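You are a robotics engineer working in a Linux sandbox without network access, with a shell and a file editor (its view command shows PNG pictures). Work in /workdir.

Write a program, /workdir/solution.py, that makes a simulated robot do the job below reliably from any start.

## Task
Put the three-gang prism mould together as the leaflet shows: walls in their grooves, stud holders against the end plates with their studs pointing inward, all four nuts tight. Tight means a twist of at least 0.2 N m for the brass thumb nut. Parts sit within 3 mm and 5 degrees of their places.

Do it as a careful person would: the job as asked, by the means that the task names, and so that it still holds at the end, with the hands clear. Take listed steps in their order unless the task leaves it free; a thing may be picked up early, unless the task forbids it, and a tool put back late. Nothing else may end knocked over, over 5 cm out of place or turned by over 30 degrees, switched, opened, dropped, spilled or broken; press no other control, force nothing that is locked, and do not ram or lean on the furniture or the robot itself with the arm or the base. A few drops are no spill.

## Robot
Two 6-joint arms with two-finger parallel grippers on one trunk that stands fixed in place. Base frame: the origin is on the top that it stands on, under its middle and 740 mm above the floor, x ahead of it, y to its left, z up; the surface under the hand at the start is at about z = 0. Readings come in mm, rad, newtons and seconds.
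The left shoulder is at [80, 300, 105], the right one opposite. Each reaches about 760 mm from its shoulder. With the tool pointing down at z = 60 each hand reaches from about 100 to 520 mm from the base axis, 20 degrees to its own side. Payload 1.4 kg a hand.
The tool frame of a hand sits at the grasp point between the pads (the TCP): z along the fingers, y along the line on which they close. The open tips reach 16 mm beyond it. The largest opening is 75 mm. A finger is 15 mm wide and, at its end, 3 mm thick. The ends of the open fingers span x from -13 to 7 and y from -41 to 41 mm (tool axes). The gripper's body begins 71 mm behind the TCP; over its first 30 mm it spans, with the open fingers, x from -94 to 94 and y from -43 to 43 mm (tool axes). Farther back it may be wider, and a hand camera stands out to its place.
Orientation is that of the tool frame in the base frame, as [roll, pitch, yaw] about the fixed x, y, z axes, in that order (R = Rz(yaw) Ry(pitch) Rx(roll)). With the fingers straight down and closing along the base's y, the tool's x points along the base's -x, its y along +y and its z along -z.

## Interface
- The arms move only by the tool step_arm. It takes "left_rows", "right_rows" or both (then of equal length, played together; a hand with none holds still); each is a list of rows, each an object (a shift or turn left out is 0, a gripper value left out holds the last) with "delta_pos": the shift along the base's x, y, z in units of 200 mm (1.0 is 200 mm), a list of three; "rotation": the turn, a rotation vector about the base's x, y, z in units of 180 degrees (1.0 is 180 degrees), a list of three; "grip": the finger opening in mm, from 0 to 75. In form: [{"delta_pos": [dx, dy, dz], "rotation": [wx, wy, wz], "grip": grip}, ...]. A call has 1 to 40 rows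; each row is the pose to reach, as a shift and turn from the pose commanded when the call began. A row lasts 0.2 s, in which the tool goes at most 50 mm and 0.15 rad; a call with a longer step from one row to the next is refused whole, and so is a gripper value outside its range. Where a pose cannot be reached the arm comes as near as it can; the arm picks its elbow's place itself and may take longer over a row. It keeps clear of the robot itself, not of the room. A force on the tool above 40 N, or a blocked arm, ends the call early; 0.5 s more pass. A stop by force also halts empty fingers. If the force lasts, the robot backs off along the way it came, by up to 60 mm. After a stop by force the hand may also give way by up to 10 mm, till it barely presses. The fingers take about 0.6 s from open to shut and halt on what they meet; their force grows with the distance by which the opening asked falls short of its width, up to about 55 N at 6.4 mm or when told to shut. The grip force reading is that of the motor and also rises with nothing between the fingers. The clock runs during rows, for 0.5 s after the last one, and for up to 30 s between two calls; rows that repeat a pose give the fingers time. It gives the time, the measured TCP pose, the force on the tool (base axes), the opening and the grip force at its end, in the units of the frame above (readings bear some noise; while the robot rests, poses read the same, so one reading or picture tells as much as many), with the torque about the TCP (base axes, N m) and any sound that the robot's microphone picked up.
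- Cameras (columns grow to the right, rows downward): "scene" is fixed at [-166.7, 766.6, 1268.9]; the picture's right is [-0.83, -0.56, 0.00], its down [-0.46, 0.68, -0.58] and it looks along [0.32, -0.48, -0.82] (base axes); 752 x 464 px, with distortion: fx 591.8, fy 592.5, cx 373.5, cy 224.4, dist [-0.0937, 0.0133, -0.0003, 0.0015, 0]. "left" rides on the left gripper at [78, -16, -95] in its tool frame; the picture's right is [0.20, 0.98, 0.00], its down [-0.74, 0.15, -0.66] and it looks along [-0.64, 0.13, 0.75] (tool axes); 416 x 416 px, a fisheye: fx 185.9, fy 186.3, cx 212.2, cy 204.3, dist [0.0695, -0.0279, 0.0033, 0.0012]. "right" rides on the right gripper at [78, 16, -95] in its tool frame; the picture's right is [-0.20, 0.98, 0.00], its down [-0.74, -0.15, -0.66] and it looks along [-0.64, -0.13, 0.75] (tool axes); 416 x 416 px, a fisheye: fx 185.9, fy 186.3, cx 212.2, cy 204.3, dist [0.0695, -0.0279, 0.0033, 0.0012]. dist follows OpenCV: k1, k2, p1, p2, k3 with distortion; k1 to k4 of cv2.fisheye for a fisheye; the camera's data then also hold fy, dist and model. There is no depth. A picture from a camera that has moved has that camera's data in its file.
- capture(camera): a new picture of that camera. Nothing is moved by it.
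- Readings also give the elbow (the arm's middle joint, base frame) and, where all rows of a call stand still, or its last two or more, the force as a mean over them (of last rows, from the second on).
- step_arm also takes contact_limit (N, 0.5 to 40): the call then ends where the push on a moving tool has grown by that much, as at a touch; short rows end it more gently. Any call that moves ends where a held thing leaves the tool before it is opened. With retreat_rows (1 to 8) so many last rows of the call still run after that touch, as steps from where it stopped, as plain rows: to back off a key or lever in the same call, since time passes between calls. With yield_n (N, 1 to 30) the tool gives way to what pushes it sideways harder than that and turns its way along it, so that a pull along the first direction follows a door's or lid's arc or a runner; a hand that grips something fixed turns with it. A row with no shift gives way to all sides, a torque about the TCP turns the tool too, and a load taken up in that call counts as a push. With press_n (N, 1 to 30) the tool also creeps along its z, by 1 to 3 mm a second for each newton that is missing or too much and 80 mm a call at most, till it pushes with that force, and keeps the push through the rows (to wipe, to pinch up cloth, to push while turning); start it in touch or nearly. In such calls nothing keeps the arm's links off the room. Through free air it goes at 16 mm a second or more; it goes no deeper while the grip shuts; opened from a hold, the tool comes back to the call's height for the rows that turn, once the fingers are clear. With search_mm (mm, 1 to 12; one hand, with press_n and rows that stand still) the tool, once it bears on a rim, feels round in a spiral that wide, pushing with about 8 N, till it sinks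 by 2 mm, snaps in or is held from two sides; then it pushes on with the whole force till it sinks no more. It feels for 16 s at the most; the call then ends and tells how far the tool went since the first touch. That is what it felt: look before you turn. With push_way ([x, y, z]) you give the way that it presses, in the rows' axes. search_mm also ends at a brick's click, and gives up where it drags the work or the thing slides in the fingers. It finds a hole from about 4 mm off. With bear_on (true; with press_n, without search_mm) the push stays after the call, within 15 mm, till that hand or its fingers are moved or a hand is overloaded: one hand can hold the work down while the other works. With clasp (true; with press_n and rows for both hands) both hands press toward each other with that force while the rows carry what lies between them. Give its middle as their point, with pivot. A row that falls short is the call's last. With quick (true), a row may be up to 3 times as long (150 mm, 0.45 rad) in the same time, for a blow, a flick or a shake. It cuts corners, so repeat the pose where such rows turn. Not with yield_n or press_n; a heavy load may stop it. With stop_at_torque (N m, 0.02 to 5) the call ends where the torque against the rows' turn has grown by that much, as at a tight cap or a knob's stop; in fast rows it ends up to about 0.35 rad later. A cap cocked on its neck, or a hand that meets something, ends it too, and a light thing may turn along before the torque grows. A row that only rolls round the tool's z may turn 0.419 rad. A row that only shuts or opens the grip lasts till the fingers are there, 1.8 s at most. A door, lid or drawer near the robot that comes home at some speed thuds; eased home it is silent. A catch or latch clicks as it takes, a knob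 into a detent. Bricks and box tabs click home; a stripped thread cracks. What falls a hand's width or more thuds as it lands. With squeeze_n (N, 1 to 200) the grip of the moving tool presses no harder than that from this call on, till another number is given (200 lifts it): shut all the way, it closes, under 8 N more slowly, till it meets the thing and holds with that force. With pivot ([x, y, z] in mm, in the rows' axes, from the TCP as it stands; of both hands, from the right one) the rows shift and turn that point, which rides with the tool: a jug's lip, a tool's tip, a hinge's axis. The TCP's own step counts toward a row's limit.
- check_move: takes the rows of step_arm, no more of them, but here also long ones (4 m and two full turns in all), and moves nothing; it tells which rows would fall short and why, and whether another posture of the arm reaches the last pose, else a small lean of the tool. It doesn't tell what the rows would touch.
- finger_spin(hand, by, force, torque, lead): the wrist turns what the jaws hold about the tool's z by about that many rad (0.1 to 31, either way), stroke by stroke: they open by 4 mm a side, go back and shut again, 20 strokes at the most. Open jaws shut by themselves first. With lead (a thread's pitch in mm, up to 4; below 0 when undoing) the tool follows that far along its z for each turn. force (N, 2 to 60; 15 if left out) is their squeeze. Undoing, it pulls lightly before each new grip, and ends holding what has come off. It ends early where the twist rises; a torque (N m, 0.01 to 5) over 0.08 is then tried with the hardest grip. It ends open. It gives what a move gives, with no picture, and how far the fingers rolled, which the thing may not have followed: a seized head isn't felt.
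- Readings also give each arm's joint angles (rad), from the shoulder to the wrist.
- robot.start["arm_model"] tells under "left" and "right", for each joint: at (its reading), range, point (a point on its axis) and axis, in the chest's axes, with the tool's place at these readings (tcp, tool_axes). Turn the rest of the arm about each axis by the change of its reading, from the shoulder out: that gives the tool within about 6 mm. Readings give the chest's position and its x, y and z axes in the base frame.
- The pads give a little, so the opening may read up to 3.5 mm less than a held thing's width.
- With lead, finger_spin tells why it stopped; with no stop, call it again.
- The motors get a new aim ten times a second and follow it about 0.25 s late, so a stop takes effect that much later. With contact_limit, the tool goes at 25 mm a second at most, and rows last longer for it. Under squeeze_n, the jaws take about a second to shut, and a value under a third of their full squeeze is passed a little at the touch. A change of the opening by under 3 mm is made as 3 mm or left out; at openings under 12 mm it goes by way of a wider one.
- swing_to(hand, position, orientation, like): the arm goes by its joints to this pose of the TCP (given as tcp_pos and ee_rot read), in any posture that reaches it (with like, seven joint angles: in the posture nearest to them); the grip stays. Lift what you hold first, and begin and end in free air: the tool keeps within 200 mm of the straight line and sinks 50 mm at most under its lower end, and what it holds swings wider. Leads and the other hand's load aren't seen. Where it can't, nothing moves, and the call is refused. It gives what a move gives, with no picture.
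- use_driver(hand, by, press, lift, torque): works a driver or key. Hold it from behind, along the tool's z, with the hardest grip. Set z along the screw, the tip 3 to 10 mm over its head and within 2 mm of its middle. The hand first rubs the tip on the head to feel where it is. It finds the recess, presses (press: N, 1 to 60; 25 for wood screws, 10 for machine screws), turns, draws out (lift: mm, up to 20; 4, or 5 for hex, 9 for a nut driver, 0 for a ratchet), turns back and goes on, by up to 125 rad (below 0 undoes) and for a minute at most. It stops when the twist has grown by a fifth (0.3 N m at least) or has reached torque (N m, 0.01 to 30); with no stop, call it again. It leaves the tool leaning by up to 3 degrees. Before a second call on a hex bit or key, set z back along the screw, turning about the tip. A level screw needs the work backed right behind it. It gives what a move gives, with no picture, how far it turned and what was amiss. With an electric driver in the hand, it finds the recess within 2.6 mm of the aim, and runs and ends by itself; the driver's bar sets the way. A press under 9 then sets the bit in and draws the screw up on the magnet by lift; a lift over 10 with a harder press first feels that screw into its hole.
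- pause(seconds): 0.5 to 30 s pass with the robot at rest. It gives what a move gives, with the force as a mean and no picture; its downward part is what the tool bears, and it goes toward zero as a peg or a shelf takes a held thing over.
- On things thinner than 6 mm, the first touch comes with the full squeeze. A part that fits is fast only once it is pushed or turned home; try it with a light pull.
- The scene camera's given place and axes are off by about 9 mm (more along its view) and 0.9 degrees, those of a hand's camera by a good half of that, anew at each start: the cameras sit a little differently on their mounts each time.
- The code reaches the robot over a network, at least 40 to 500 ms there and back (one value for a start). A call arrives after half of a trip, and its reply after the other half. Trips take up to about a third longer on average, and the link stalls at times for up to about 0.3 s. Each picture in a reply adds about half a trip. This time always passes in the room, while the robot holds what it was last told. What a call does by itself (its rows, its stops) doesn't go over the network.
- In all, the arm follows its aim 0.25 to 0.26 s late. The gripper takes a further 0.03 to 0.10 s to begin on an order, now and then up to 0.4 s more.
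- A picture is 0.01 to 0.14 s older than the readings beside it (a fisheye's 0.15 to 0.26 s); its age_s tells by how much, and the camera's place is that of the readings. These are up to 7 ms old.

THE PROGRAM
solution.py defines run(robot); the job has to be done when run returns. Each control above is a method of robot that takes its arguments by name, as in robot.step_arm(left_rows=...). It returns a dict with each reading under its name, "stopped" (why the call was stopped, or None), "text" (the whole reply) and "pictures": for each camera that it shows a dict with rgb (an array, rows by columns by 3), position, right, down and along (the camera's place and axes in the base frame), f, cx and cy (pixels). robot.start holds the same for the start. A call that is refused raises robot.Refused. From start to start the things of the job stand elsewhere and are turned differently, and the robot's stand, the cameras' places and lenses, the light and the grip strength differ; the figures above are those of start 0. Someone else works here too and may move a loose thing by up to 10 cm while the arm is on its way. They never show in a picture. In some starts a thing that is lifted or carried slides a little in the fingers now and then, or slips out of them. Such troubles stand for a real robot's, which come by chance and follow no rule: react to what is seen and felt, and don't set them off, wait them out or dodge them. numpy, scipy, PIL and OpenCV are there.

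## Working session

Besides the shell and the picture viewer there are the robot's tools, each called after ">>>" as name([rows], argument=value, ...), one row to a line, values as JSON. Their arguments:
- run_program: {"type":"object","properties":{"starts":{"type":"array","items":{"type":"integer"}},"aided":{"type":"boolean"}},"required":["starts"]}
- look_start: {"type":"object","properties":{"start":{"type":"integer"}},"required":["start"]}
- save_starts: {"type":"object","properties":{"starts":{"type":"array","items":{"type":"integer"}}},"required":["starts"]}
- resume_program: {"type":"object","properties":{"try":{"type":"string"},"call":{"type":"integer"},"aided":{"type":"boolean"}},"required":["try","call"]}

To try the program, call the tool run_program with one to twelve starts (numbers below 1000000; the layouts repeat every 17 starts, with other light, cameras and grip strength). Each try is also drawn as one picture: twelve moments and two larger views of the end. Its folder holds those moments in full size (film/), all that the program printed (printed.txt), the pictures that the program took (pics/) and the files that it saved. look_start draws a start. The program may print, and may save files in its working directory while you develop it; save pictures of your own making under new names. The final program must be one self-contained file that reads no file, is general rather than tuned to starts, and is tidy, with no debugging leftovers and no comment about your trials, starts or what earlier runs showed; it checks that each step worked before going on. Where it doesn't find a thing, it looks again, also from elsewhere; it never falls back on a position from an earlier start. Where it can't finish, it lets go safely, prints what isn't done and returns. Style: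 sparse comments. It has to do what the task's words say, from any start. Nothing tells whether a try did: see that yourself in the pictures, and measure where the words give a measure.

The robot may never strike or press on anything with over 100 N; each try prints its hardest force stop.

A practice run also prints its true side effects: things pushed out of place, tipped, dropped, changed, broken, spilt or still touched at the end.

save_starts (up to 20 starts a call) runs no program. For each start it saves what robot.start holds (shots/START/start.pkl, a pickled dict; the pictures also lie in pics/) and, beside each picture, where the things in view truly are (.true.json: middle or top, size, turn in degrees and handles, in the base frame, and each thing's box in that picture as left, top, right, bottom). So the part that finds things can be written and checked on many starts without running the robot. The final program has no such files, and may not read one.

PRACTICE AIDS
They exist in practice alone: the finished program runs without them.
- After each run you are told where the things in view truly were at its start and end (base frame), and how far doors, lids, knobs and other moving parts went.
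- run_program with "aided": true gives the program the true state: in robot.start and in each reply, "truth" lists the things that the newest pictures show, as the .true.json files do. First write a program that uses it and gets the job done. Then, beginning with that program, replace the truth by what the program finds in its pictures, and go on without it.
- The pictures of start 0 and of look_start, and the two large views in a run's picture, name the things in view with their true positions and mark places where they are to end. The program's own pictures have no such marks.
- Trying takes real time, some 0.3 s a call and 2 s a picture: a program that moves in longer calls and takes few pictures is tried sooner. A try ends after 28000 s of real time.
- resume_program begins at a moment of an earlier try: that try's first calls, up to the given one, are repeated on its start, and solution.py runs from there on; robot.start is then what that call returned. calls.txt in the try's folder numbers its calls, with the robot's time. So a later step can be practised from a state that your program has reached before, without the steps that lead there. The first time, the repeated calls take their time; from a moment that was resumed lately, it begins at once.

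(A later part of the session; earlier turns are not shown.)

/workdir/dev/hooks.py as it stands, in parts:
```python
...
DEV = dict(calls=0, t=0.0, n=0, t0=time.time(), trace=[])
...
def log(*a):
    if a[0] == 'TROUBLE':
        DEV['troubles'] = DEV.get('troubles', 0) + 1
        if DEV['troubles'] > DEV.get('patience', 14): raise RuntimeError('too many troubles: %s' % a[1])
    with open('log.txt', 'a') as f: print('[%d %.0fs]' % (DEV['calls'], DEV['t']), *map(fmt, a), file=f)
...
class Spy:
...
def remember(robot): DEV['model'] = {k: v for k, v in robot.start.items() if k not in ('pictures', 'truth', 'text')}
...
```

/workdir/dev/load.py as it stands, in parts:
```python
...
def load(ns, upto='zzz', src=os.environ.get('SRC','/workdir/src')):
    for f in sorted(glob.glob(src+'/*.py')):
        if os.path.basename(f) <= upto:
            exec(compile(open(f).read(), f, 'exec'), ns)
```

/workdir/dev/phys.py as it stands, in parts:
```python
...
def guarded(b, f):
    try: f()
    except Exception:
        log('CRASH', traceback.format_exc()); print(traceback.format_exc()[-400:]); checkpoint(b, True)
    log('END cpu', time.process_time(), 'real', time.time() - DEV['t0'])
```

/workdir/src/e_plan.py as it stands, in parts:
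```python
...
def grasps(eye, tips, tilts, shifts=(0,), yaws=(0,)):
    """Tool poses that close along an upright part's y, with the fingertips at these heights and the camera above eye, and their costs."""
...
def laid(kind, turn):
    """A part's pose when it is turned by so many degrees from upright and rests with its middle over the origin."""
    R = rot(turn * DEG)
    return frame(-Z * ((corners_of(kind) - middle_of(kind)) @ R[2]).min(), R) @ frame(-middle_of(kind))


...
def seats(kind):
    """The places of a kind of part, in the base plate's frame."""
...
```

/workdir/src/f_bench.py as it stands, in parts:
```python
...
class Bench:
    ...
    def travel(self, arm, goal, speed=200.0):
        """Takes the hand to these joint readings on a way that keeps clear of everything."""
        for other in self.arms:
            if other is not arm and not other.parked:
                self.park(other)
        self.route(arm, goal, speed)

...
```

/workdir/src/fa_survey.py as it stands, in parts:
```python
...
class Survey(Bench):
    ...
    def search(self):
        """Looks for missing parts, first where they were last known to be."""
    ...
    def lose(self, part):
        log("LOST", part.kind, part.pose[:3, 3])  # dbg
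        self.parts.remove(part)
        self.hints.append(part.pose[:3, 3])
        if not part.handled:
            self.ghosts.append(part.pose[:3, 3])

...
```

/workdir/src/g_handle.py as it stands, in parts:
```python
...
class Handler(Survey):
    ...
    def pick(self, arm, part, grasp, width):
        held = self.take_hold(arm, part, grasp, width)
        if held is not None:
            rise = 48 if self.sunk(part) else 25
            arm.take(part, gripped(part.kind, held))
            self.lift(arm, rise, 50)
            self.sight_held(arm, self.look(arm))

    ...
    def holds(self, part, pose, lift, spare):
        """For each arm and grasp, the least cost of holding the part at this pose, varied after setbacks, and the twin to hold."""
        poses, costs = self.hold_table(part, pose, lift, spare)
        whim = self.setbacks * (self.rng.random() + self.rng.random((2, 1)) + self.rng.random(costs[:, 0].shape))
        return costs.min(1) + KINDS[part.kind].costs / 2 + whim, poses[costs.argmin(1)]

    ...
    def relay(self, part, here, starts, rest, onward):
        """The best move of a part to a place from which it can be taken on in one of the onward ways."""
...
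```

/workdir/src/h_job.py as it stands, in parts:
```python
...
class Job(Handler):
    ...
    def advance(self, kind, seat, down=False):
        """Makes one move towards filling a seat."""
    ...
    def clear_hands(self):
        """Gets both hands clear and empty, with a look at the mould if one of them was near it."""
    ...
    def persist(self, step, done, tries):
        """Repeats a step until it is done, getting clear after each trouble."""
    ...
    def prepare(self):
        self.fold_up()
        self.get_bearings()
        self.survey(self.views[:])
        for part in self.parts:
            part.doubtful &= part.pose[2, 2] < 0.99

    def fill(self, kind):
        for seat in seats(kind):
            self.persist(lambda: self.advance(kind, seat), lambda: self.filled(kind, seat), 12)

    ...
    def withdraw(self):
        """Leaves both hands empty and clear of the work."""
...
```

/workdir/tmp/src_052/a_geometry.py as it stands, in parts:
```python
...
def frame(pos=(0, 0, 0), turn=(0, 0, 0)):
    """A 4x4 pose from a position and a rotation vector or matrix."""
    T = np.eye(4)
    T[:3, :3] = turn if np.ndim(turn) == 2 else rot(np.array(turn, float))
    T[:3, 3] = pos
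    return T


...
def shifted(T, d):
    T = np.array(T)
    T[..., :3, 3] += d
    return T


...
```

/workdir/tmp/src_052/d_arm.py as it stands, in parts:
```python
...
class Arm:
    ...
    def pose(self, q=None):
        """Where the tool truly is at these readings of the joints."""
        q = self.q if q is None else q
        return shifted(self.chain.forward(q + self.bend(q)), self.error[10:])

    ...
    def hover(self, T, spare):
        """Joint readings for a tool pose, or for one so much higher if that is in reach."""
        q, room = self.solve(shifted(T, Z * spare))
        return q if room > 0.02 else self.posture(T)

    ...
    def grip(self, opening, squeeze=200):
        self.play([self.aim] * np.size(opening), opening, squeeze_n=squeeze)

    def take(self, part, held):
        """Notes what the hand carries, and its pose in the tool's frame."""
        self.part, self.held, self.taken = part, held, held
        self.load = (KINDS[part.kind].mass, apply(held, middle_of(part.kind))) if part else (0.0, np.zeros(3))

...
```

View /workdir/tmp/n4.jpg

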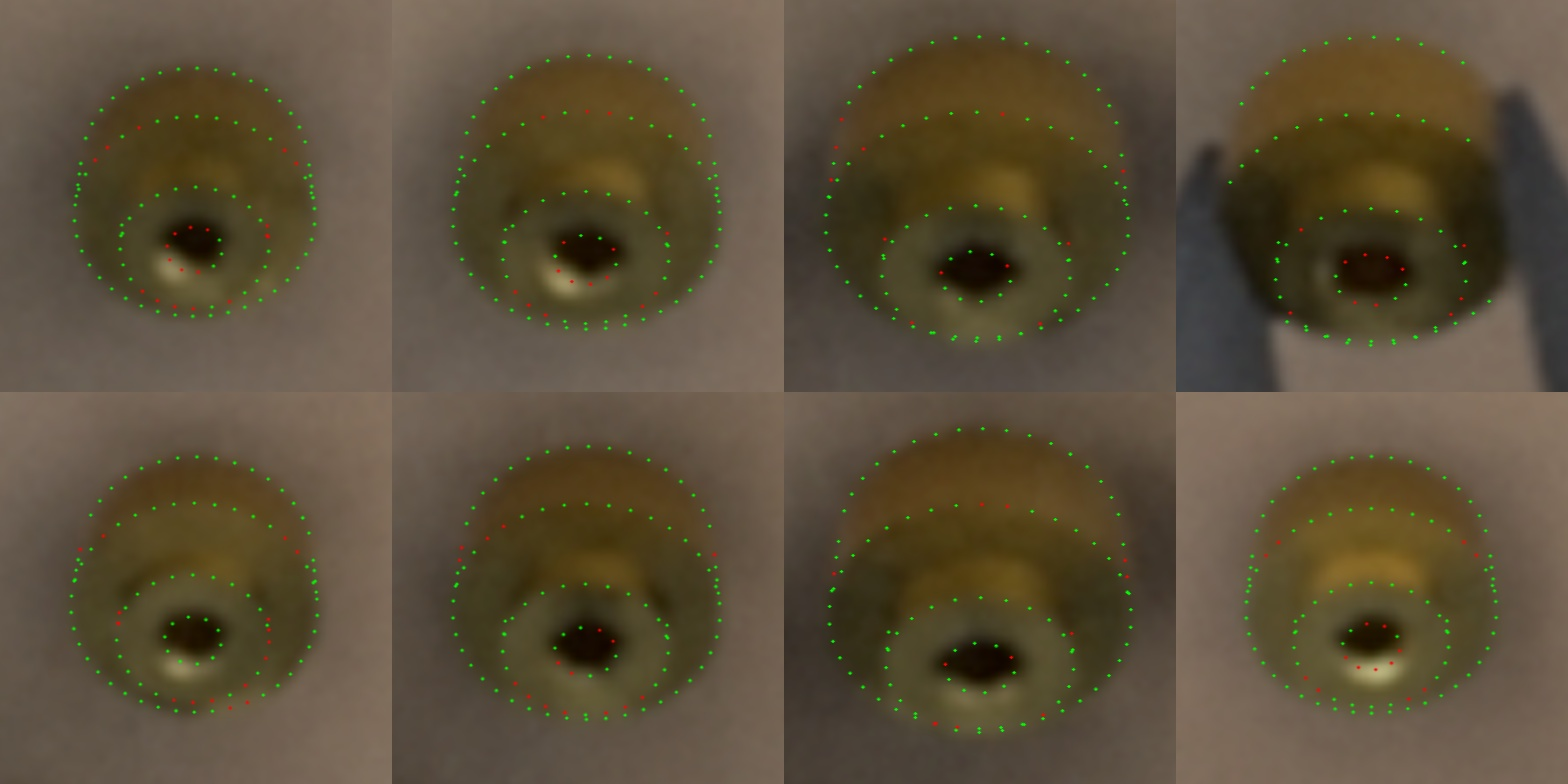

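```bash
cd /workdir; sed -i 's/lambda: self.filled(kind, seat), 12)/lambda: self.filled(kind, seat), 16)/' src/h_job.py; cat > dev/nuttest.py <<'EOF'
def nut_test(b, rounds=3):
    b.prepare(); DEV['patience'] = 30
    rng = np.random.default_rng(int(abs(b.base.pose[0, 3]) * 100))
    seat, K = seats('nut')[0], KINDS['nut']
    plan, carry, examine = b.plan, b.carry, b.examine
    state = dict(others=[], done=False)
    def only(kind, s):
        for p in state['others']: p.kind = 'nutx'
        try: return plan(kind, s)
        finally:
            for p in state['others']: p.kind = 'nut'
    def carry2(part, arm, g, goal, final):
        if final: state['done'] = True; log('NUT DONE', part.pose[2, 2], [t for t in DEV.get('truth', []) if 'nut' in str(t.get('name'))][:4])
        else: carry(part, arm, g, goal, final)
    def examine2(nut):
        examine(nut)
        log('TRUTH', [{k: v for k, v in t.items() if k != 'box'} for t in DEV.get('truth', []) if 'nut' in str(t.get('name'))])
    class J(Job):
        plan = lambda s, k, st: only(k, st)
        carry = lambda s, *a: carry2(*a)
        examine = lambda s, n: examine2(n)
    b.__class__ = J
    for r in range(rounds):
        nuts = [p for p in b.parts if p.kind == 'nut']
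        nut = nuts[0]; state.update(others=nuts[1:], done=False); b.setbacks = 0
        try:
            here, starts = b.holds(nut, nut.pose, 45, 8)
            rest = laid('nut', rng.choice((66, -66, 78, -78)) * Y)
            move = b.relay(nut, here + rng.random(here.shape), starts, rest, [(0, a, inv(rest) @ frame((0, 0, 20), DOWN), 30) for a in b.arms])
            if move[0] == np.inf:
                rest = laid('nut', 60 * Y)
                move = b.relay(nut, here, starts, rest, [(0, a, inv(rest) @ frame((0, 0, 20), DOWN), 30) for a in b.arms])
            _, _, nut.pose, a, g, goal, _ = move
            arm = b.arms[a]
            b.pick(arm, nut, K.grasps[g], 26)
            if not arm.part: continue
            h = rng.uniform(30, 90)
            b.travel(arm, arm.hover(shifted(goal, Z * h) @ inv(arm.held), 5))
            arm.grip(50); nut.pose = arm.pose() @ arm.held; arm.take(None, None)
            log('DROPPED', h, goal[:3, 3], goal[:3, 2])
            b.lose(nut); b.search()
            b.persist(lambda: b.advance('nut', seat), lambda: state['done'], 10)
        except (Trouble, Stuck) as e:
            log('ROUND FAILED', repr(e))
            b.clear_hands()
    b.withdraw()
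EOF
cat > solution.py <<'EOF'
exec(open('/workdir/dev/phys.py').read())
exec(open('/workdir/dev/nuttest.py').read())
def run(robot):
    remember(robot); b = Job(Spy(robot))
    guarded(b, lambda: nut_test(b))
EOF
python3 - <<'EOF'
import json
d=json.load(open('/workdir/shots/0/pics/000_scene.true.json'))
t=d if isinstance(d,list) else d.get('things',d)
print(str(t)[:900])
EOF
```

```text
[{'name': 'studded base plate', 'centre': [385.0, -34.0, 34.0], 'size': [250.0, 200.0, 68.0], 'yaw': -96.0, 'tilt': 0, 'foot_top_z': [0.0, 68.0], 'box': [315, 156, 420, 243]}, {'name': 'grooved end plate', 'centre': [460.0, 462.0, 20.0], 'size': [14.0, 176.0, 40.0], 'yaw': 65.0, 'tilt': 0, 'foot_top_z': [0.0, 40.0], 'box': [202, 293, 241, 361]}, {'name': 'grooved end plate', 'centre': [245.0, 380.0, 20.0], 'size': [14.0, 176.0, 40.0], 'yaw': -90.0, 'tilt': 0, 'foot_top_z': [0.0, 40.0], 'box': [282, 320, 351, 370]}, {'name': 'mould wall', 'centre': [199.0, 246.0, 20.0], 'size': [183.0, 10.0, 40.0], 'yaw': -115.0, 'tilt': 0, 'foot_top_z': [0.0, 40.0], 'box': [330, 287, 398, 335]}, {'name': 'mould wall', 'centre': [278.0, 263.0, 20.0], 'size': [183.0, 10.0, 40.0], 'yaw': -80.0, 'tilt': 0, 'foot_top_z': [0.0, 40.0], 'box': [314, 281, 345, 336]}, {'name': 'mould wall', 'centre': [338.0, 222.0
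```

>>> run_program(starts=[88,90,93,97], aided=true)

```text
start 88: the program ran to its end; ended at 195 s after 78 calls; force stops 0; side effects: none; picture: runs/053_start88/film.png
truly, at the start (base frame, mm): studded base plate middle [385.0, -78.0, 34.0], turned -84.0 degrees; grooved end plate middle [397.0, 420.0, 20.0], turned 52.0 degrees; grooved end plate middle [231.0, 317.0, 20.0], turned 84.0 degrees; mould wall middle [217.0, 189.0, 20.0], turned -82.0 degrees; mould wall middle [288.0, 167.0, 20.0], turned -108.0 degrees; mould wall middle [361.0, 164.0, 20.0], turned -85.0 degrees; mould wall middle [531.0, 253.0, 20.0], turned -120.0 degrees; brass stud holder middle [304.0, -280.0, 28.0], turned -88.0 degrees; brass stud holder middle [306.0, -340.0, 28.0], turned -88.0 degrees; brass stud holder middle [307.0, -400.0, 28.0], turned -88.0 degrees; brass stud holder middle [376.0, -263.0, 28.0], turned 92.0 degrees; brass stud holder middle [377.0, -323.0, 28.0], turned 92.0 degrees; brass stud holder middle [435.0, -348.0, 12.0], turned 160.0 degrees; blue clamp bar middle [443.0, -501.0, 5.0], turned -92.0 degrees; blue clamp bar middle [182.0, -573.0, 5.0], turned 7.0 degrees; brass thumb nut middle [137.0, -57.0, 8.0], turned -148.0 degrees
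truly, at the end (base frame, mm): studded base plate middle [385.0, -78.0, 34.0], turned -84.0 degrees; grooved end plate middle [397.0, 420.0, 20.0], turned 52.0 degrees; grooved end plate middle [231.0, 317.0, 20.0], turned 84.0 degrees; mould wall middle [217.0, 189.0, 20.0], turned -82.0 degrees; mould wall middle [288.0, 167.0, 20.0], turned -108.0 degrees; mould wall middle [361.0, 164.0, 20.0], turned -85.0 degrees; mould wall middle [531.0, 253.0, 20.0], turned -120.0 degrees; brass stud holder middle [304.0, -280.0, 28.0], turned -88.0 degrees; brass stud holder middle [306.0, -340.0, 28.0], turned -88.0 degrees; brass stud holder middle [307.0, -400.0, 28.0], turned -88.0 degrees; brass stud holder middle [376.0, -263.0, 28.0], turned 92.0 degrees; brass stud holder middle [377.0, -323.0, 28.0], turned 92.0 degrees; brass stud holder middle [435.0, -348.0, 12.0], turned 160.0 degrees; blue clamp bar middle [443.0, -501.0, 5.0], turned -92.0 degrees; blue clamp bar middle [182.0, -573.0, 5.0], turned 7.0 degrees; brass thumb nut middle [137.0, -57.0, 8.0], turned -148.0 degrees
^^^^^^^^^^^^^
  File "/workdir/src/d_arm.py", line 184, in glide
    return self.play(np.vstack([rows] + [rows[-1]] * rest), **options)
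           ~~~~~~~~~^^^^^^^^^^^^^^^^^^^^^^^^^^^^^^^^^^^^^^^^^^^^^^^^^^
  File "/workdir/src/d_arm.py", line 168, in play
    raise Trouble(stopped)
<run_path>.Trouble: stopped in row 20 (right hand): the arm was blocked; the commanded pose is now the measured one

start 90: the program ran to its end; ended at 600 s after 250 calls; force stops 0; side effects: none; picture: runs/053_start90/film.png
truly, at the start (base frame, mm): studded base plate middle [366.0, -35.0, 34.0], turned -89.0 degrees; grooved end plate middle [298.0, 498.0, 20.0], turned 120.0 degrees; grooved end plate middle [415.0, 410.0, 20.0], turned 88.0 degrees; mould wall middle [187.0, 226.0, 20.0], turned -102.0 degrees; mould wall middle [297.0, 248.0, 20.0], turned -101.0 degrees; mould wall middle [370.0, 248.0, 20.0], turned -95.0 degrees; mould wall middle [466.0, 208.0, 20.0], turned -103.0 degrees; brass stud holder middle [311.0, -225.0, 28.0], turned -94.0 degrees; brass stud holder middle [307.0, -285.0, 28.0], turned -94.0 degrees; brass stud holder middle [303.0, -344.0, 28.0], turned -94.0 degrees; brass stud holder middle [384.0, -215.0, 28.0], turned 86.0 degrees; brass stud holder middle [380.0, -275.0, 28.0], turned 86.0 degrees; brass stud holder middle [410.0, -345.0, 20.0], turned 162.0 degrees; blue clamp bar middle [253.0, -431.0, 5.0], turned 96.0 degrees; blue clamp bar middle [275.0, -538.0, 5.0], turned -125.0 degrees; brass thumb nut middle [266.0, 122.0, 8.0], turned 89.0 degrees
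truly, at the end (base frame, mm): studded base plate middle [366.0, -35.0, 34.0], turned -89.0 degrees; grooved end plate middle [298.0, 498.0, 20.0], turned 120.0 degrees; grooved end plate middle [415.0, 410.0, 20.0], turned 88.0 degrees; mould wall middle [187.0, 226.0, 20.0], turned -102.0 degrees; mould wall middle [297.0, 248.0, 20.0], turned -101.0 degrees; mould wall middle [370.0, 248.0, 20.0], turned -95.0 degrees; mould wall middle [466.0, 208.0, 20.0], turned -103.0 degrees; brass stud holder middle [311.0, -225.0, 28.0], turned -94.0 degrees; brass stud holder middle [307.0, -285.0, 28.0], turned -94.0 degrees; brass stud holder middle [303.0, -344.0, 28.0], turned -94.0 degrees; brass stud holder middle [384.0, -215.0, 28.0], turned 86.0 degrees; brass stud holder middle [380.0, -275.0, 28.0], turned 86.0 degrees; brass stud holder middle [410.0, -345.0, 20.0], turned 162.0 degrees; blue clamp bar middle [253.0, -431.0, 5.0], turned 96.0 degrees; blue clamp bar middle [275.0, -538.0, 5.0], turned -125.0 degrees; brass thumb nut middle [151.0, 4.0, 8.0], turned -18.0 degrees

start 93: the program ran to its end; ended at 672 s after 281 calls; force stops 0; side effects: none; picture: runs/053_start93/film.png
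truly, at the start (base frame, mm): studded base plate middle [383.0, 91.0, 34.0], turned -93.0 degrees; grooved end plate middle [322.0, 568.0, 20.0], turned -109.0 degrees; grooved end plate middle [258.0, 482.0, 20.0], turned 71.0 degrees; mould wall middle [225.0, 271.0, 20.0], turned -106.0 degrees; mould wall middle [308.0, 332.0, 20.0], turned -91.0 degrees; mould wall middle [372.0, 332.0, 20.0], turned -75.0 degrees; mould wall middle [488.0, 482.0, 20.0], turned -48.0 degrees; brass stud holder middle [236.0, -183.0, 28.0], turned -83.0 degrees; brass stud holder middle [243.0, -243.0, 28.0], turned -83.0 degrees; brass stud holder middle [250.0, -302.0, 28.0], turned -83.0 degrees; brass stud holder middle [306.0, -160.0, 28.0], turned 97.0 degrees; brass stud holder middle [313.0, -219.0, 28.0], turned 97.0 degrees; brass stud holder middle [320.0, -279.0, 28.0], turned 97.0 degrees; blue clamp bar middle [326.0, -476.0, 5.0], turned 85.0 degrees; blue clamp bar middle [390.0, -381.0, 5.0], turned -89.0 degrees; brass thumb nut middle [163.0, 158.0, 8.0], turned 21.0 degrees
truly, at the end (base frame, mm): studded base plate middle [383.0, 91.0, 34.0], turned -93.0 degrees; grooved end plate middle [322.0, 568.0, 20.0], turned -109.0 degrees; grooved end plate middle [258.0, 482.0, 20.0], turned 71.0 degrees; mould wall middle [225.0, 271.0, 20.0], turned -106.0 degrees; mould wall middle [308.0, 332.0, 20.0], turned -91.0 degrees; mould wall middle [372.0, 332.0, 20.0], turned -75.0 degrees; mould wall middle [488.0, 482.0, 20.0], turned -48.0 degrees; brass stud holder middle [236.0, -183.0, 28.0], turned -83.0 degrees; brass stud holder middle [243.0, -243.0, 28.0], turned -83.0 degrees; brass stud holder middle [250.0, -302.0, 28.0], turned -83.0 degrees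; brass stud holder middle [306.0, -160.0, 28.0], turned 97.0 degrees; brass stud holder middle [313.0, -219.0, 28.0], turned 97.0 degrees; brass stud holder middle [320.0, -279.0, 28.0], turned 97.0 degrees; blue clamp bar middle [326.0, -476.0, 5.0], turned 85.0 degrees; blue clamp bar middle [390.0, -381.0, 5.0], turned -89.0 degrees; brass thumb nut middle [265.0, 152.0, 8.0], turned -80.0 degrees

start 97: the program ran to its end; ended at 690 s after 305 calls; force stops 0; side effects: none; picture: runs/053_start97/film.png
truly, at the start (base frame, mm): studded base plate middle [399.0, -29.0, 34.0], turned -90.0 degrees; grooved end plate middle [263.0, 463.0, 20.0], turned 73.0 degrees; grooved end plate middle [248.0, 401.0, 20.0], turned 91.0 degrees; mould wall middle [221.0, 121.0, 20.0], turned -102.0 degrees; mould wall middle [297.0, 205.0, 20.0], turned -74.0 degrees; mould wall middle [376.0, 207.0, 20.0], turned -81.0 degrees; mould wall middle [491.0, 263.0, 20.0], turned 97.0 degrees; brass stud holder middle [306.0, -194.0, 24.0], turned -5.0 degrees; brass stud holder middle [304.0, -307.0, 28.0], turned -96.0 degrees; brass stud holder middle [297.0, -366.0, 28.0], turned -96.0 degrees; brass stud holder middle [423.0, -205.0, 20.0], turned 149.0 degrees; brass stud holder middle [377.0, -300.0, 28.0], turned 84.0 degrees; brass stud holder middle [415.0, -363.0, 24.0], turned 87.0 degrees; blue clamp bar middle [258.0, -534.0, 5.0], turned -125.0 degrees; blue clamp bar middle [224.0, -288.0, 5.0], turned -176.0 degrees; brass thumb nut middle [77.0, 23.0, 8.0], turned 45.0 degrees
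truly, at the end (base frame, mm): studded base plate middle [399.0, -29.0, 34.0], turned -90.0 degrees; grooved end plate middle [263.0, 463.0, 20.0], turned 73.0 degrees; grooved end plate middle [248.0, 401.0, 20.0], turned 91.0 degrees; mould wall middle [221.0, 121.0, 20.0], turned -102.0 degrees; mould wall middle [297.0, 205.0, 20.0], turned -74.0 degrees; mould wall middle [376.0, 207.0, 20.0], turned -81.0 degrees; mould wall middle [491.0, 263.0, 20.0], turned 97.0 degrees; brass stud holder middle [306.0, -194.0, 24.0], turned -5.0 degrees; brass stud holder middle [304.0, -307.0, 28.0], turned -96.0 degrees; brass stud holder middle [297.0, -366.0, 28.0], turned -96.0 degrees; brass stud holder middle [423.0, -205.0, 20.0], turned 149.0 degrees; brass stud holder middle [377.0, -300.0, 28.0], turned 84.0 degrees; brass stud holder middle [415.0, -363.0, 24.0], turned 87.0 degrees; blue clamp bar middle [258.0, -534.0, 5.0], turned -125.0 degrees; blue clamp bar middle [224.0, -288.0, 5.0], turned -176.0 degrees; brass thumb nut middle [440.0, 314.0, 8.0], turned -91.0 degrees
```

```bash
cd /workdir; grep -v "TEXT head" runs/053_start88/log.txt | tail -45 | cut -c1-220; for s in 90 93 97; do echo == $s; grep -E "DROPPED|EXAMINED|PLAN|TROUBLE|ROUND|NUT DONE|set down|closed|LOST" runs/053_start$s/log.txt | cut -c1-200; done
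```

```text
[69 164s] route left 2 12.00 0
[70 170s] route right 2 12.00 0
[72 173s] explore 12.45 100.69
[72 173s] bench 2.00 588 624 396
[72 173s] route right 2 12.00 0
[74 180s] explore 10.14 82.64
[74 180s] bench 1.00 588 624 396
[74 180s] route right 2 12.00 0
[76 187s] explore 8.38 68.16
[76 187s] bench 1.00 588 624 396
[76 187s] route right 2 11.28 0
[77 194s] STOPPED stopped in row 20 (right hand): the arm was blocked; the commanded pose is now the measured one
[78 195s] CRASH Traceback (most recent call last):
  File "<string>", line 5, in guarded
  File "solution.py", line 5, in <lambda>
    guarded(b, lambda: nut_test(b))
                       ~~~~~~~~^^^
  File "<string>", line 2, in nut_test
  File "/workdir/src/h_job.py", line 359, in prepare
    self.survey(self.views[:])
    ~~~~~~~~~~~^^^^^^^^^^^^^^^
  File "/workdir/src/fa_survey.py", line 295, in survey
    if not self.explore(self.table(), views, 3.5):
           ~~~~~~~~~~~~^^^^^^^^^^^^^^^^^^^^^^^^^^
  File "/workdir/src/fa_survey.py", line 163, in explore
    if gain > least and self.visit(arm, [posture]) is not None:
                        ~~~~~~~~~~^^^^^^^^^^^^^^^^
  File "/workdir/src/f_bench.py", line 142, in visit
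    self.travel(arm, posture)
    ~~~~~~~~~~~^^^^^^^^^^^^^^
  File "/workdir/src/f_bench.py", line 75, in travel
    self.route(arm, goal, speed)
    ~~~~~~~~~~^^^^^^^^^^^^^^^^^^
  File "/workdir/src/f_bench.py", line 110, in route
    arm.glide(arm.aim_for(q) + lead, speed, rest=int(q is way[-1]))
    ~~~~~~~~~^^^^^^^^^^^^^^^^^^^^^^^^^^^^^^^^^^^^^^^^^^^^^^^^^^^^^^
  File "/workdir/src/d_arm.py", line 184, in glide
    return self.play(np.vstack([rows] + [rows[-1]] * rest), **options)
           ~~~~~~~~~^^^^^^^^^^^^^^^^^^^^^^^^^^^^^^^^^^^^^^^^^^^^^^^^^^
  File "/workdir/src/d_arm.py", line 168, in play
    raise Trouble(stopped)
<run_path>.Trouble: stopped in row 20 (right hand): the arm was blocked; the commanded pose is now the measured one

[78 195s] CHECKPOINT 78
[78 195s] END cpu 19.77 real 167.17
== 90
[105 267s] closed 24.10 55.50
[111 278s] DROPPED 65.72 [261.36 292.29  10.15] [-0.17  0.96  0.21]
[111 278s] LOST nut [260.79 290.97  80.06]
[121 299s] EXAMINED 1.13 [1.135, 0.946, 1.036] [0. 0. 1.] 0.86 [251.05 366.17  11.13] [ 0. -0.  1.] [0.7  0.7  0.78]
[121 299s] PLAN nut 1.92 left [251.04 366.18   0.  ] [ 0.  0. -1.] [304.98  59.01  60.  ] True [1.92]
[121 299s] NUT DONE 1.00 [{'name': 'brass thumb nut', 'centre': [264.0, 365.0, 8.0], 'size': [26.0, 26.0, 16.0], 'yaw': -165.0, 'tilt': 0, 'foot_top_z': [0.0, 16.0]}]
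[132 322s] closed 24.50 56.00
[138 333s] DROPPED 37.79 [ 235.99 -155.03   10.15] [-0.75  0.63  0.21]
[138 333s] LOST nut [ 237.07 -154.84   51.32]
[152 368s] EXAMINED 1.02 [0.906, 0.887, 1.023] [ 0. -0. -1.] 0.81 [ 208.39 -131.3     7.11] [-0.  0. -1.] [0.7  0.7  0.69]
[152 368s] PLAN nut 14.49 right [ 208.39 -131.32   16.  ] [-0.67  0.    0.74] [ 201.36 -187.71   14.58] False [  inf   inf   inf   inf   inf   inf   inf 14.49]
[160 386s] closed 24.50 55.80
[170 404s] set down [-0.65  2.18  2.39  1.18  0.52 -0.3 ]
[181 428s] EXAMINED 0.96 [0.878, 0.957, 0.9] [-0.08  1.    0.  ] 0.79 [ 196.67 -175.72   13.41] [-0.18  0.98  0.01] [0.7  0.7  0.77]
[181 428s] PLAN nut 10.07 left [ 198.6 -186.2   11.5] [-0.74  0.   -0.67] [141.27   1.07   1.21] False [  inf   inf   inf 10.07]
[192 456s] closed 24.80 56.10
[202 474s] set down [-1.5  -2.69  4.52 -0.63  0.93  0.08]
[212 502s] EXAMINED 0.88 [0.863, 0.834, 0.884] [-0.28 -0.36 -0.89] 0.30 [138.19   6.82  14.13] [-0.29 -0.35 -0.89] [0.7  0.71 0.8 ]
[212 502s] LOST nut [141.26  10.54  19.47]
[222 532s] EXAMINED 1.13 [1.133, 0.957, 1.08] [ 0.   -0.16  0.99] 0.81 [141.28   0.92  14.45] [0.   0.01 1.  ] [0.7  0.71 0.87]
[222 532s] PLAN nut 1.94 left [141.27   0.9    0.  ] [ 0.  0. -1.] [304.98  59.01  60.  ] True [1.94]
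[222 532s] NUT DONE 1.00 [{'name': 'brass thumb nut', 'centre': [264.0, 365.0, 8.0], 'size': [26.0, 26.0, 16.0], 'yaw': -165.0, 'tilt': 0, 'foot_top_z': [0.0, 16.0]}, {'name': 'brass thumb nut', 'cent
[233 559s] closed 24.50 55.80
[239 570s] DROPPED 73.69 [ 387.35 -447.32   10.15] [-0.92 -0.33  0.21]
[239 570s] LOST nut [ 387.17 -447.29   88.52]
[247 589s] EXAMINED 1.12 [1.121, 0.947, 1.008] [0.15 0.03 0.99] 0.85 [ 373.97 -453.27   10.26] [-0.  0.  1.] [0.7 0.7 0.7]
[247 589s] PLAN nut 2.47 right [ 373.97 -453.28    0.  ] [ 0.21  0.   -0.98] [304.98  59.01  60.  ] True [2.47]
[247 589s] NUT DONE 1.00 [{'name': 'brass thumb nut', 'centre': [264.0, 365.0, 8.0], 'size': [26.0, 26.0, 16.0], 'yaw': -165.0, 'tilt': 0, 'foot_top_z': [0.0, 16.0]}]
== 93
[96 248s] closed 24.90 60.20
[102 261s] DROPPED 75.16 [441.36 262.29  10.15] [-0.17  0.96  0.21]
[102 261s] LOST nut [441.47 261.29  90.52]
[110 282s] EXAMINED 1.13 [1.125, 0.943, 1.033] [0.15 0.03 0.99] 0.89 [436.82 264.43  11.78] [-0. -0.  1.] [0.7 0.7 0.7]
[110 282s] PLAN nut 1.96 left [436.83 264.43   0.  ] [ 0.  0. -1.] [333.64 190.62  60.  ] True [1.96]
[110 282s] NUT DONE 1.00 [{'name': 'brass thumb nut', 'centre': [163.0, 158.0, 8.0], 'size': [26.0, 26.0, 16.0], 'yaw': 21.0, 'tilt': 0, 'foot_top_z': [0.0, 16.0]}, {'name': 'brass thumb nut', 'centre
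[121 307s] closed 24.60 60.00
[125 314s] DROPPED 69.98 [327.35 -92.68  10.15] [-0.92  0.33  0.21]
[125 314s] LOST nut [326.22 -93.87  84.08]
[133 336s] EXAMINED 1.00 [0.917, 0.904, 1.001] [ 0. -0. -1.] 0.84 [284.95 -77.91   6.06] [-0.    0.01 -1.  ] [0.7  0.7  0.71]
[133 336s] PLAN nut 13.48 right [284.95 -77.93  16.  ] [-0.67  0.    0.74] [ 411.36 -127.71   14.58] False [  inf   inf   inf   inf   inf   inf 14.07 13.48]
[144 360s] closed 24.90 60.30
[154 378s] set down [ 2.34  2.56  0.98  1.01 -0.11 -0.11]
[162 399s] EXAMINED 1.06 [0.932, 1.059, 0.941] [-0.23  0.97  0.  ] 0.81 [ 412.55 -117.91   13.01] [-0.2   0.98  0.  ] [0.7  0.71 0.72]
[162 399s] PLAN nut 10.14 left [ 414.7  -128.35   11.5 ] [-0.74  0.   -0.67] [258.73 148.93   1.21] False [  inf   inf   inf 10.14]
[173 426s] closed 24.90 60.40
[182 443s] set down [ 2.25  1.74  3.36  1.11 -0.84 -0.52]
[192 468s] EXAMINED 1.13 [1.131, 0.957, 1.029] [0. 0. 1.] 0.89 [260.9  153.33  11.8 ] [0. 0. 1.] [0.7  0.7  0.71]
[192 468s] PLAN nut 1.92 left [260.9  153.32   0.  ] [ 0.  0. -1.] [333.64 190.62  60.  ] True [1.92]
[192 468s] NUT DONE 1.00 [{'name': 'brass thumb nut', 'centre': [265.0, 152.0, 8.0], 'size': [26.0, 26.0, 16.0], 'yaw': -80.0, 'tilt': 0, 'foot_top_z': [0.0, 16.0]}, {'name': 'brass thumb nut', 'centr
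[204 494s] closed 24.90 60.30
[209 504s] DROPPED 82.07 [205.6  -94.7    8.35] [-0.7   0.59  0.41]
[209 504s] LOST nut [209.47 -94.49  97.16]
[220 536s] EXAMINED 1.03 [0.931, 0.893, 1.029] [ 0.   -0.16 -0.99] 0.80 [ 236.03 -125.33    6.61] [-0.  0. -1.] [0.7 0.7 0.7]
[220 536s] PLAN nut 13.61 right [ 236.03 -125.34   16.  ] [-0.67  0.    0.74] [ 381.36 -187.71   14.58] False [  inf   inf   inf   inf   inf   inf   inf 13.61]
[230 554s] closed 24.10 60.30
[240 574s] set down [ 0.67 -0.09  2.74  0.61  0.07 -0.17]
[248 596s] EXAMINED 0.40 [0.395, 0.399, 0.352] [0.8  0.58 0.16] 0.31 [ 381.38 -194.69   11.29] [ 0.88  0.48 -0.  ] [0.7  0.7  0.72]
[248 596s] LOST nut [ 372.01 -199.75   11.5 ]
[256 622s] EXAMINED 1.11 [1.112, 0.945, 0.997] [0. 0. 1.] 0.87 [ 382.24 -202.18   11.2 ] [ 0. -0.  1.] [0.7 0.7 0.7]
[256 622s] PLAN nut 7.94 right [ 382.24 -202.18    0.  ] [ 0.1   0.   -0.99] [170. -30.   0.] False [8.54 7.94]
[268 645s] closed 24.40 60.30
[276 658s] set down [-0.41 -0.04  3.32  0.2   0.19  0.24]
[278 661s] PLAN nut 1.94 left [169.59 -30.04  -0.  ] [ 0.  0. -1.] [333.64 190.62  60.  ] True [1.94]
[278 661s] NUT DONE 1.00 [{'name': 'brass thumb nut', 'centre': [265.0, 152.0, 8.0], 'size': [26.0, 26.0, 16.0], 'yaw': -80.0, 'tilt': 0, 'foot_top_z': [0.0, 16.0]}]
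== 97
[102 244s] closed 24.80 57.00
[108 253s] DROPPED 42.59 [297.31   0.     8.35] [-0.91  0.    0.41]
[108 253s] LOST nut [297.51  -1.87  54.52]
[119 284s] EXAMINED 1.10 [1.009, 0.989, 1.1] [ 0. -0. -1.] 0.79 [293.51  56.54   6.42] [ 0. -0. -1.] [0.7  0.7  0.71]
[119 284s] PLAN nut 14.04 left [293.51  56.54  16.  ] [-0.67  0.    0.74] [408.64 427.71  14.58] False [  inf   inf   inf   inf   inf   inf   inf 14.04]
[131 308s] closed 24.50 58.20
[141 325s] set down [ 1.94  2.73 -0.94  0.05 -0.35  0.31]
[151 345s] EXAMINED 1.04 [0.923, 1.042, 0.935] [ 0.15 -0.99  0.  ] 0.79 [408.54 422.31  10.  ] [ 0.2  -0.98 -0.  ] [0.7  0.7  0.75]
[151 345s] PLAN nut 10.64 left [406.4  432.74  11.5 ] [-0.74  0.   -0.67] [409.71 301.64   1.21] False [  inf   inf 11.99 10.64]
[165 373s] closed 24.10 58.20
[175 389s] set down [ 2.36 -1.4  -0.81 -0.51 -0.43 -0.01]
[184 412s] EXAMINED 1.12 [1.119, 0.945, 1.004] [0.15 0.03 0.99] 0.83 [411.54 301.77   9.6 ] [ 0. -0.  1.] [0.7  0.7  0.71]
[184 412s] PLAN nut 1.95 left [411.54 301.78   0.  ] [ 0.  0. -1.] [359.45  68.34  60.  ] True [1.95]
[184 412s] NUT DONE 1.00 [{'name': 'brass thumb nut', 'centre': [77.0, 23.0, 8.0], 'size': [26.0, 26.0, 16.0], 'yaw': 45.0, 'tilt': 0, 'foot_top_z': [0.0, 16.0]}]
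[196 437s] closed 24.50 57.70
[202 446s] DROPPED 46.30 [267.31  30.     8.35] [-0.91  0.    0.41]
[202 446s] LOST nut [266.39  31.19  54.45]
[212 473s] EXAMINED 1.08 [1.0, 0.943, 1.076] [ 0.45  0.04 -0.89] 0.77 [295.3   52.41  12.06] [ 0.45  0.01 -0.89] [0.7 0.7 0.7]
[212 473s] PLAN nut 13.67 right [290.52  52.33  19.47] [0.59 0.   0.81] [ 143.91 -443.22   14.58] False [  inf   inf   inf   inf 14.22   inf 13.67 13.81]
[224 503s] closed 24.50 58.50
[234 520s] set down [ 6.47 -2.97  4.7  -1.38 -1.75  0.12]
[249 552s] EXAMINED 1.05 [0.89, 1.05, 0.893] [-0.44 -0.9   0.  ] 0.84 [ 150.28 -456.48   14.79] [-0.49 -0.87  0.  ] [0.7  0.7  0.72]
[249 552s] PLAN nut 11.03 right [ 155.48 -447.19   11.5 ] [ 0.81  0.   -0.59] [170.83  28.56   1.21] False [  inf   inf 11.03   inf]
[259 574s] closed 24.50 57.60
[269 595s] set down [ 0.53  3.45  3.01  0.75 -0.18 -0.03]
[279 624s] EXAMINED 1.00 [0.996, 0.906, 0.968] [ 0.12 -0.1   0.99] 0.83 [172.55  26.21  14.06] [ 0. -0.  1.] [0.7  0.7  0.69]
[279 624s] PLAN nut 1.93 left [172.55  26.21   0.  ] [ 0.  0. -1.] [359.45  68.34  60.  ] True [1.93]
[279 624s] NUT DONE 1.00 [{'name': 'brass thumb nut', 'centre': [77.0, 23.0, 8.0], 'size': [26.0, 26.0, 16.0], 'yaw': 45.0, 'tilt': 0, 'foot_top_z': [0.0, 16.0]}, {'name': 'brass thumb nut', 'centre':
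[288 647s] closed 24.80 57.60
[294 659s] DROPPED 83.32 [441.36 322.29  10.15] [-0.17  0.96  0.21]
[294 659s] LOST nut [440.03 320.84  99.25]
[302 679s] EXAMINED 1.05 [1.051, 0.904, 0.947] [0. 0. 1.] 0.87 [442.04 318.02   9.94] [ 0.   -0.01  1.  ] [0.7  0.7  0.69]
[302 679s] PLAN nut 2.08 left [442.04 318.04   0.  ] [ 0.1   0.   -0.99] [359.45  68.34  60.  ] True [2.08]
[302 679s] NUT DONE 1.00 [{'name': 'brass thumb nut', 'centre': [77.0, 23.0, 8.0], 'size': [26.0, 26.0, 16.0], 'yaw': 45.0, 'tilt': 0, 'foot_top_z': [0.0, 16.0]}, {'name': 'brass thumb nut', 'centre':
```

```bash
cd /workdir; ls; ls runs | tail -8; ls runs/053_start88; wc -l src/*.py; tail -20 runs/053_start88/calls.txt; tail -30 runs/053_start88/printed.txt
```

```text
dev
pics
runs
shots
solution.py
src
start0
tmp
052_start96
052_start97
052_start98
052_start99
053_start88
053_start90
053_start93
053_start97
calls.txt
ckpt
dbg
film
film.png
log.txt
pics
printed.txt
solution.py
   169 src/a_geometry.py
   182 src/b_shapes.py
   297 src/c_view.py
   177 src/cc_hunt.py
   219 src/d_arm.py
   203 src/e_plan.py
   230 src/f_bench.py
   372 src/fa_survey.py
   449 src/g_handle.py
   423 src/h_job.py
  2721 total
59 140.0 s step_arm
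60 143.5 s step_arm
61 144.0 s capture
62 147.1 s step_arm
63 147.6 s capture
64 152.6 s step_arm
65 153.1 s capture
66 157.3 s step_arm
67 160.3 s step_arm
68 163.5 s step_arm
69 163.9 s capture
70 169.7 s step_arm
71 173.1 s step_arm
72 173.6 s capture
73 179.6 s step_arm
74 180.2 s capture
75 187.3 s step_arm
76 187.9 s capture
77 194.0 s step_arm
78 195.2 s swing_to
^^^^^^^^^^^^^
  File "/workdir/src/d_arm.py", line 184, in glide
    return self.play(np.vstack([rows] + [rows[-1]] * rest), **options)
           ~~~~~~~~~^^^^^^^^^^^^^^^^^^^^^^^^^^^^^^^^^^^^^^^^^^^^^^^^^^
  File "/workdir/src/d_arm.py", line 168, in play
    raise Trouble(stopped)
<run_path>.Trouble: stopped in row 20 (right hand): the arm was blocked; the commanded pose is now the measured one
```

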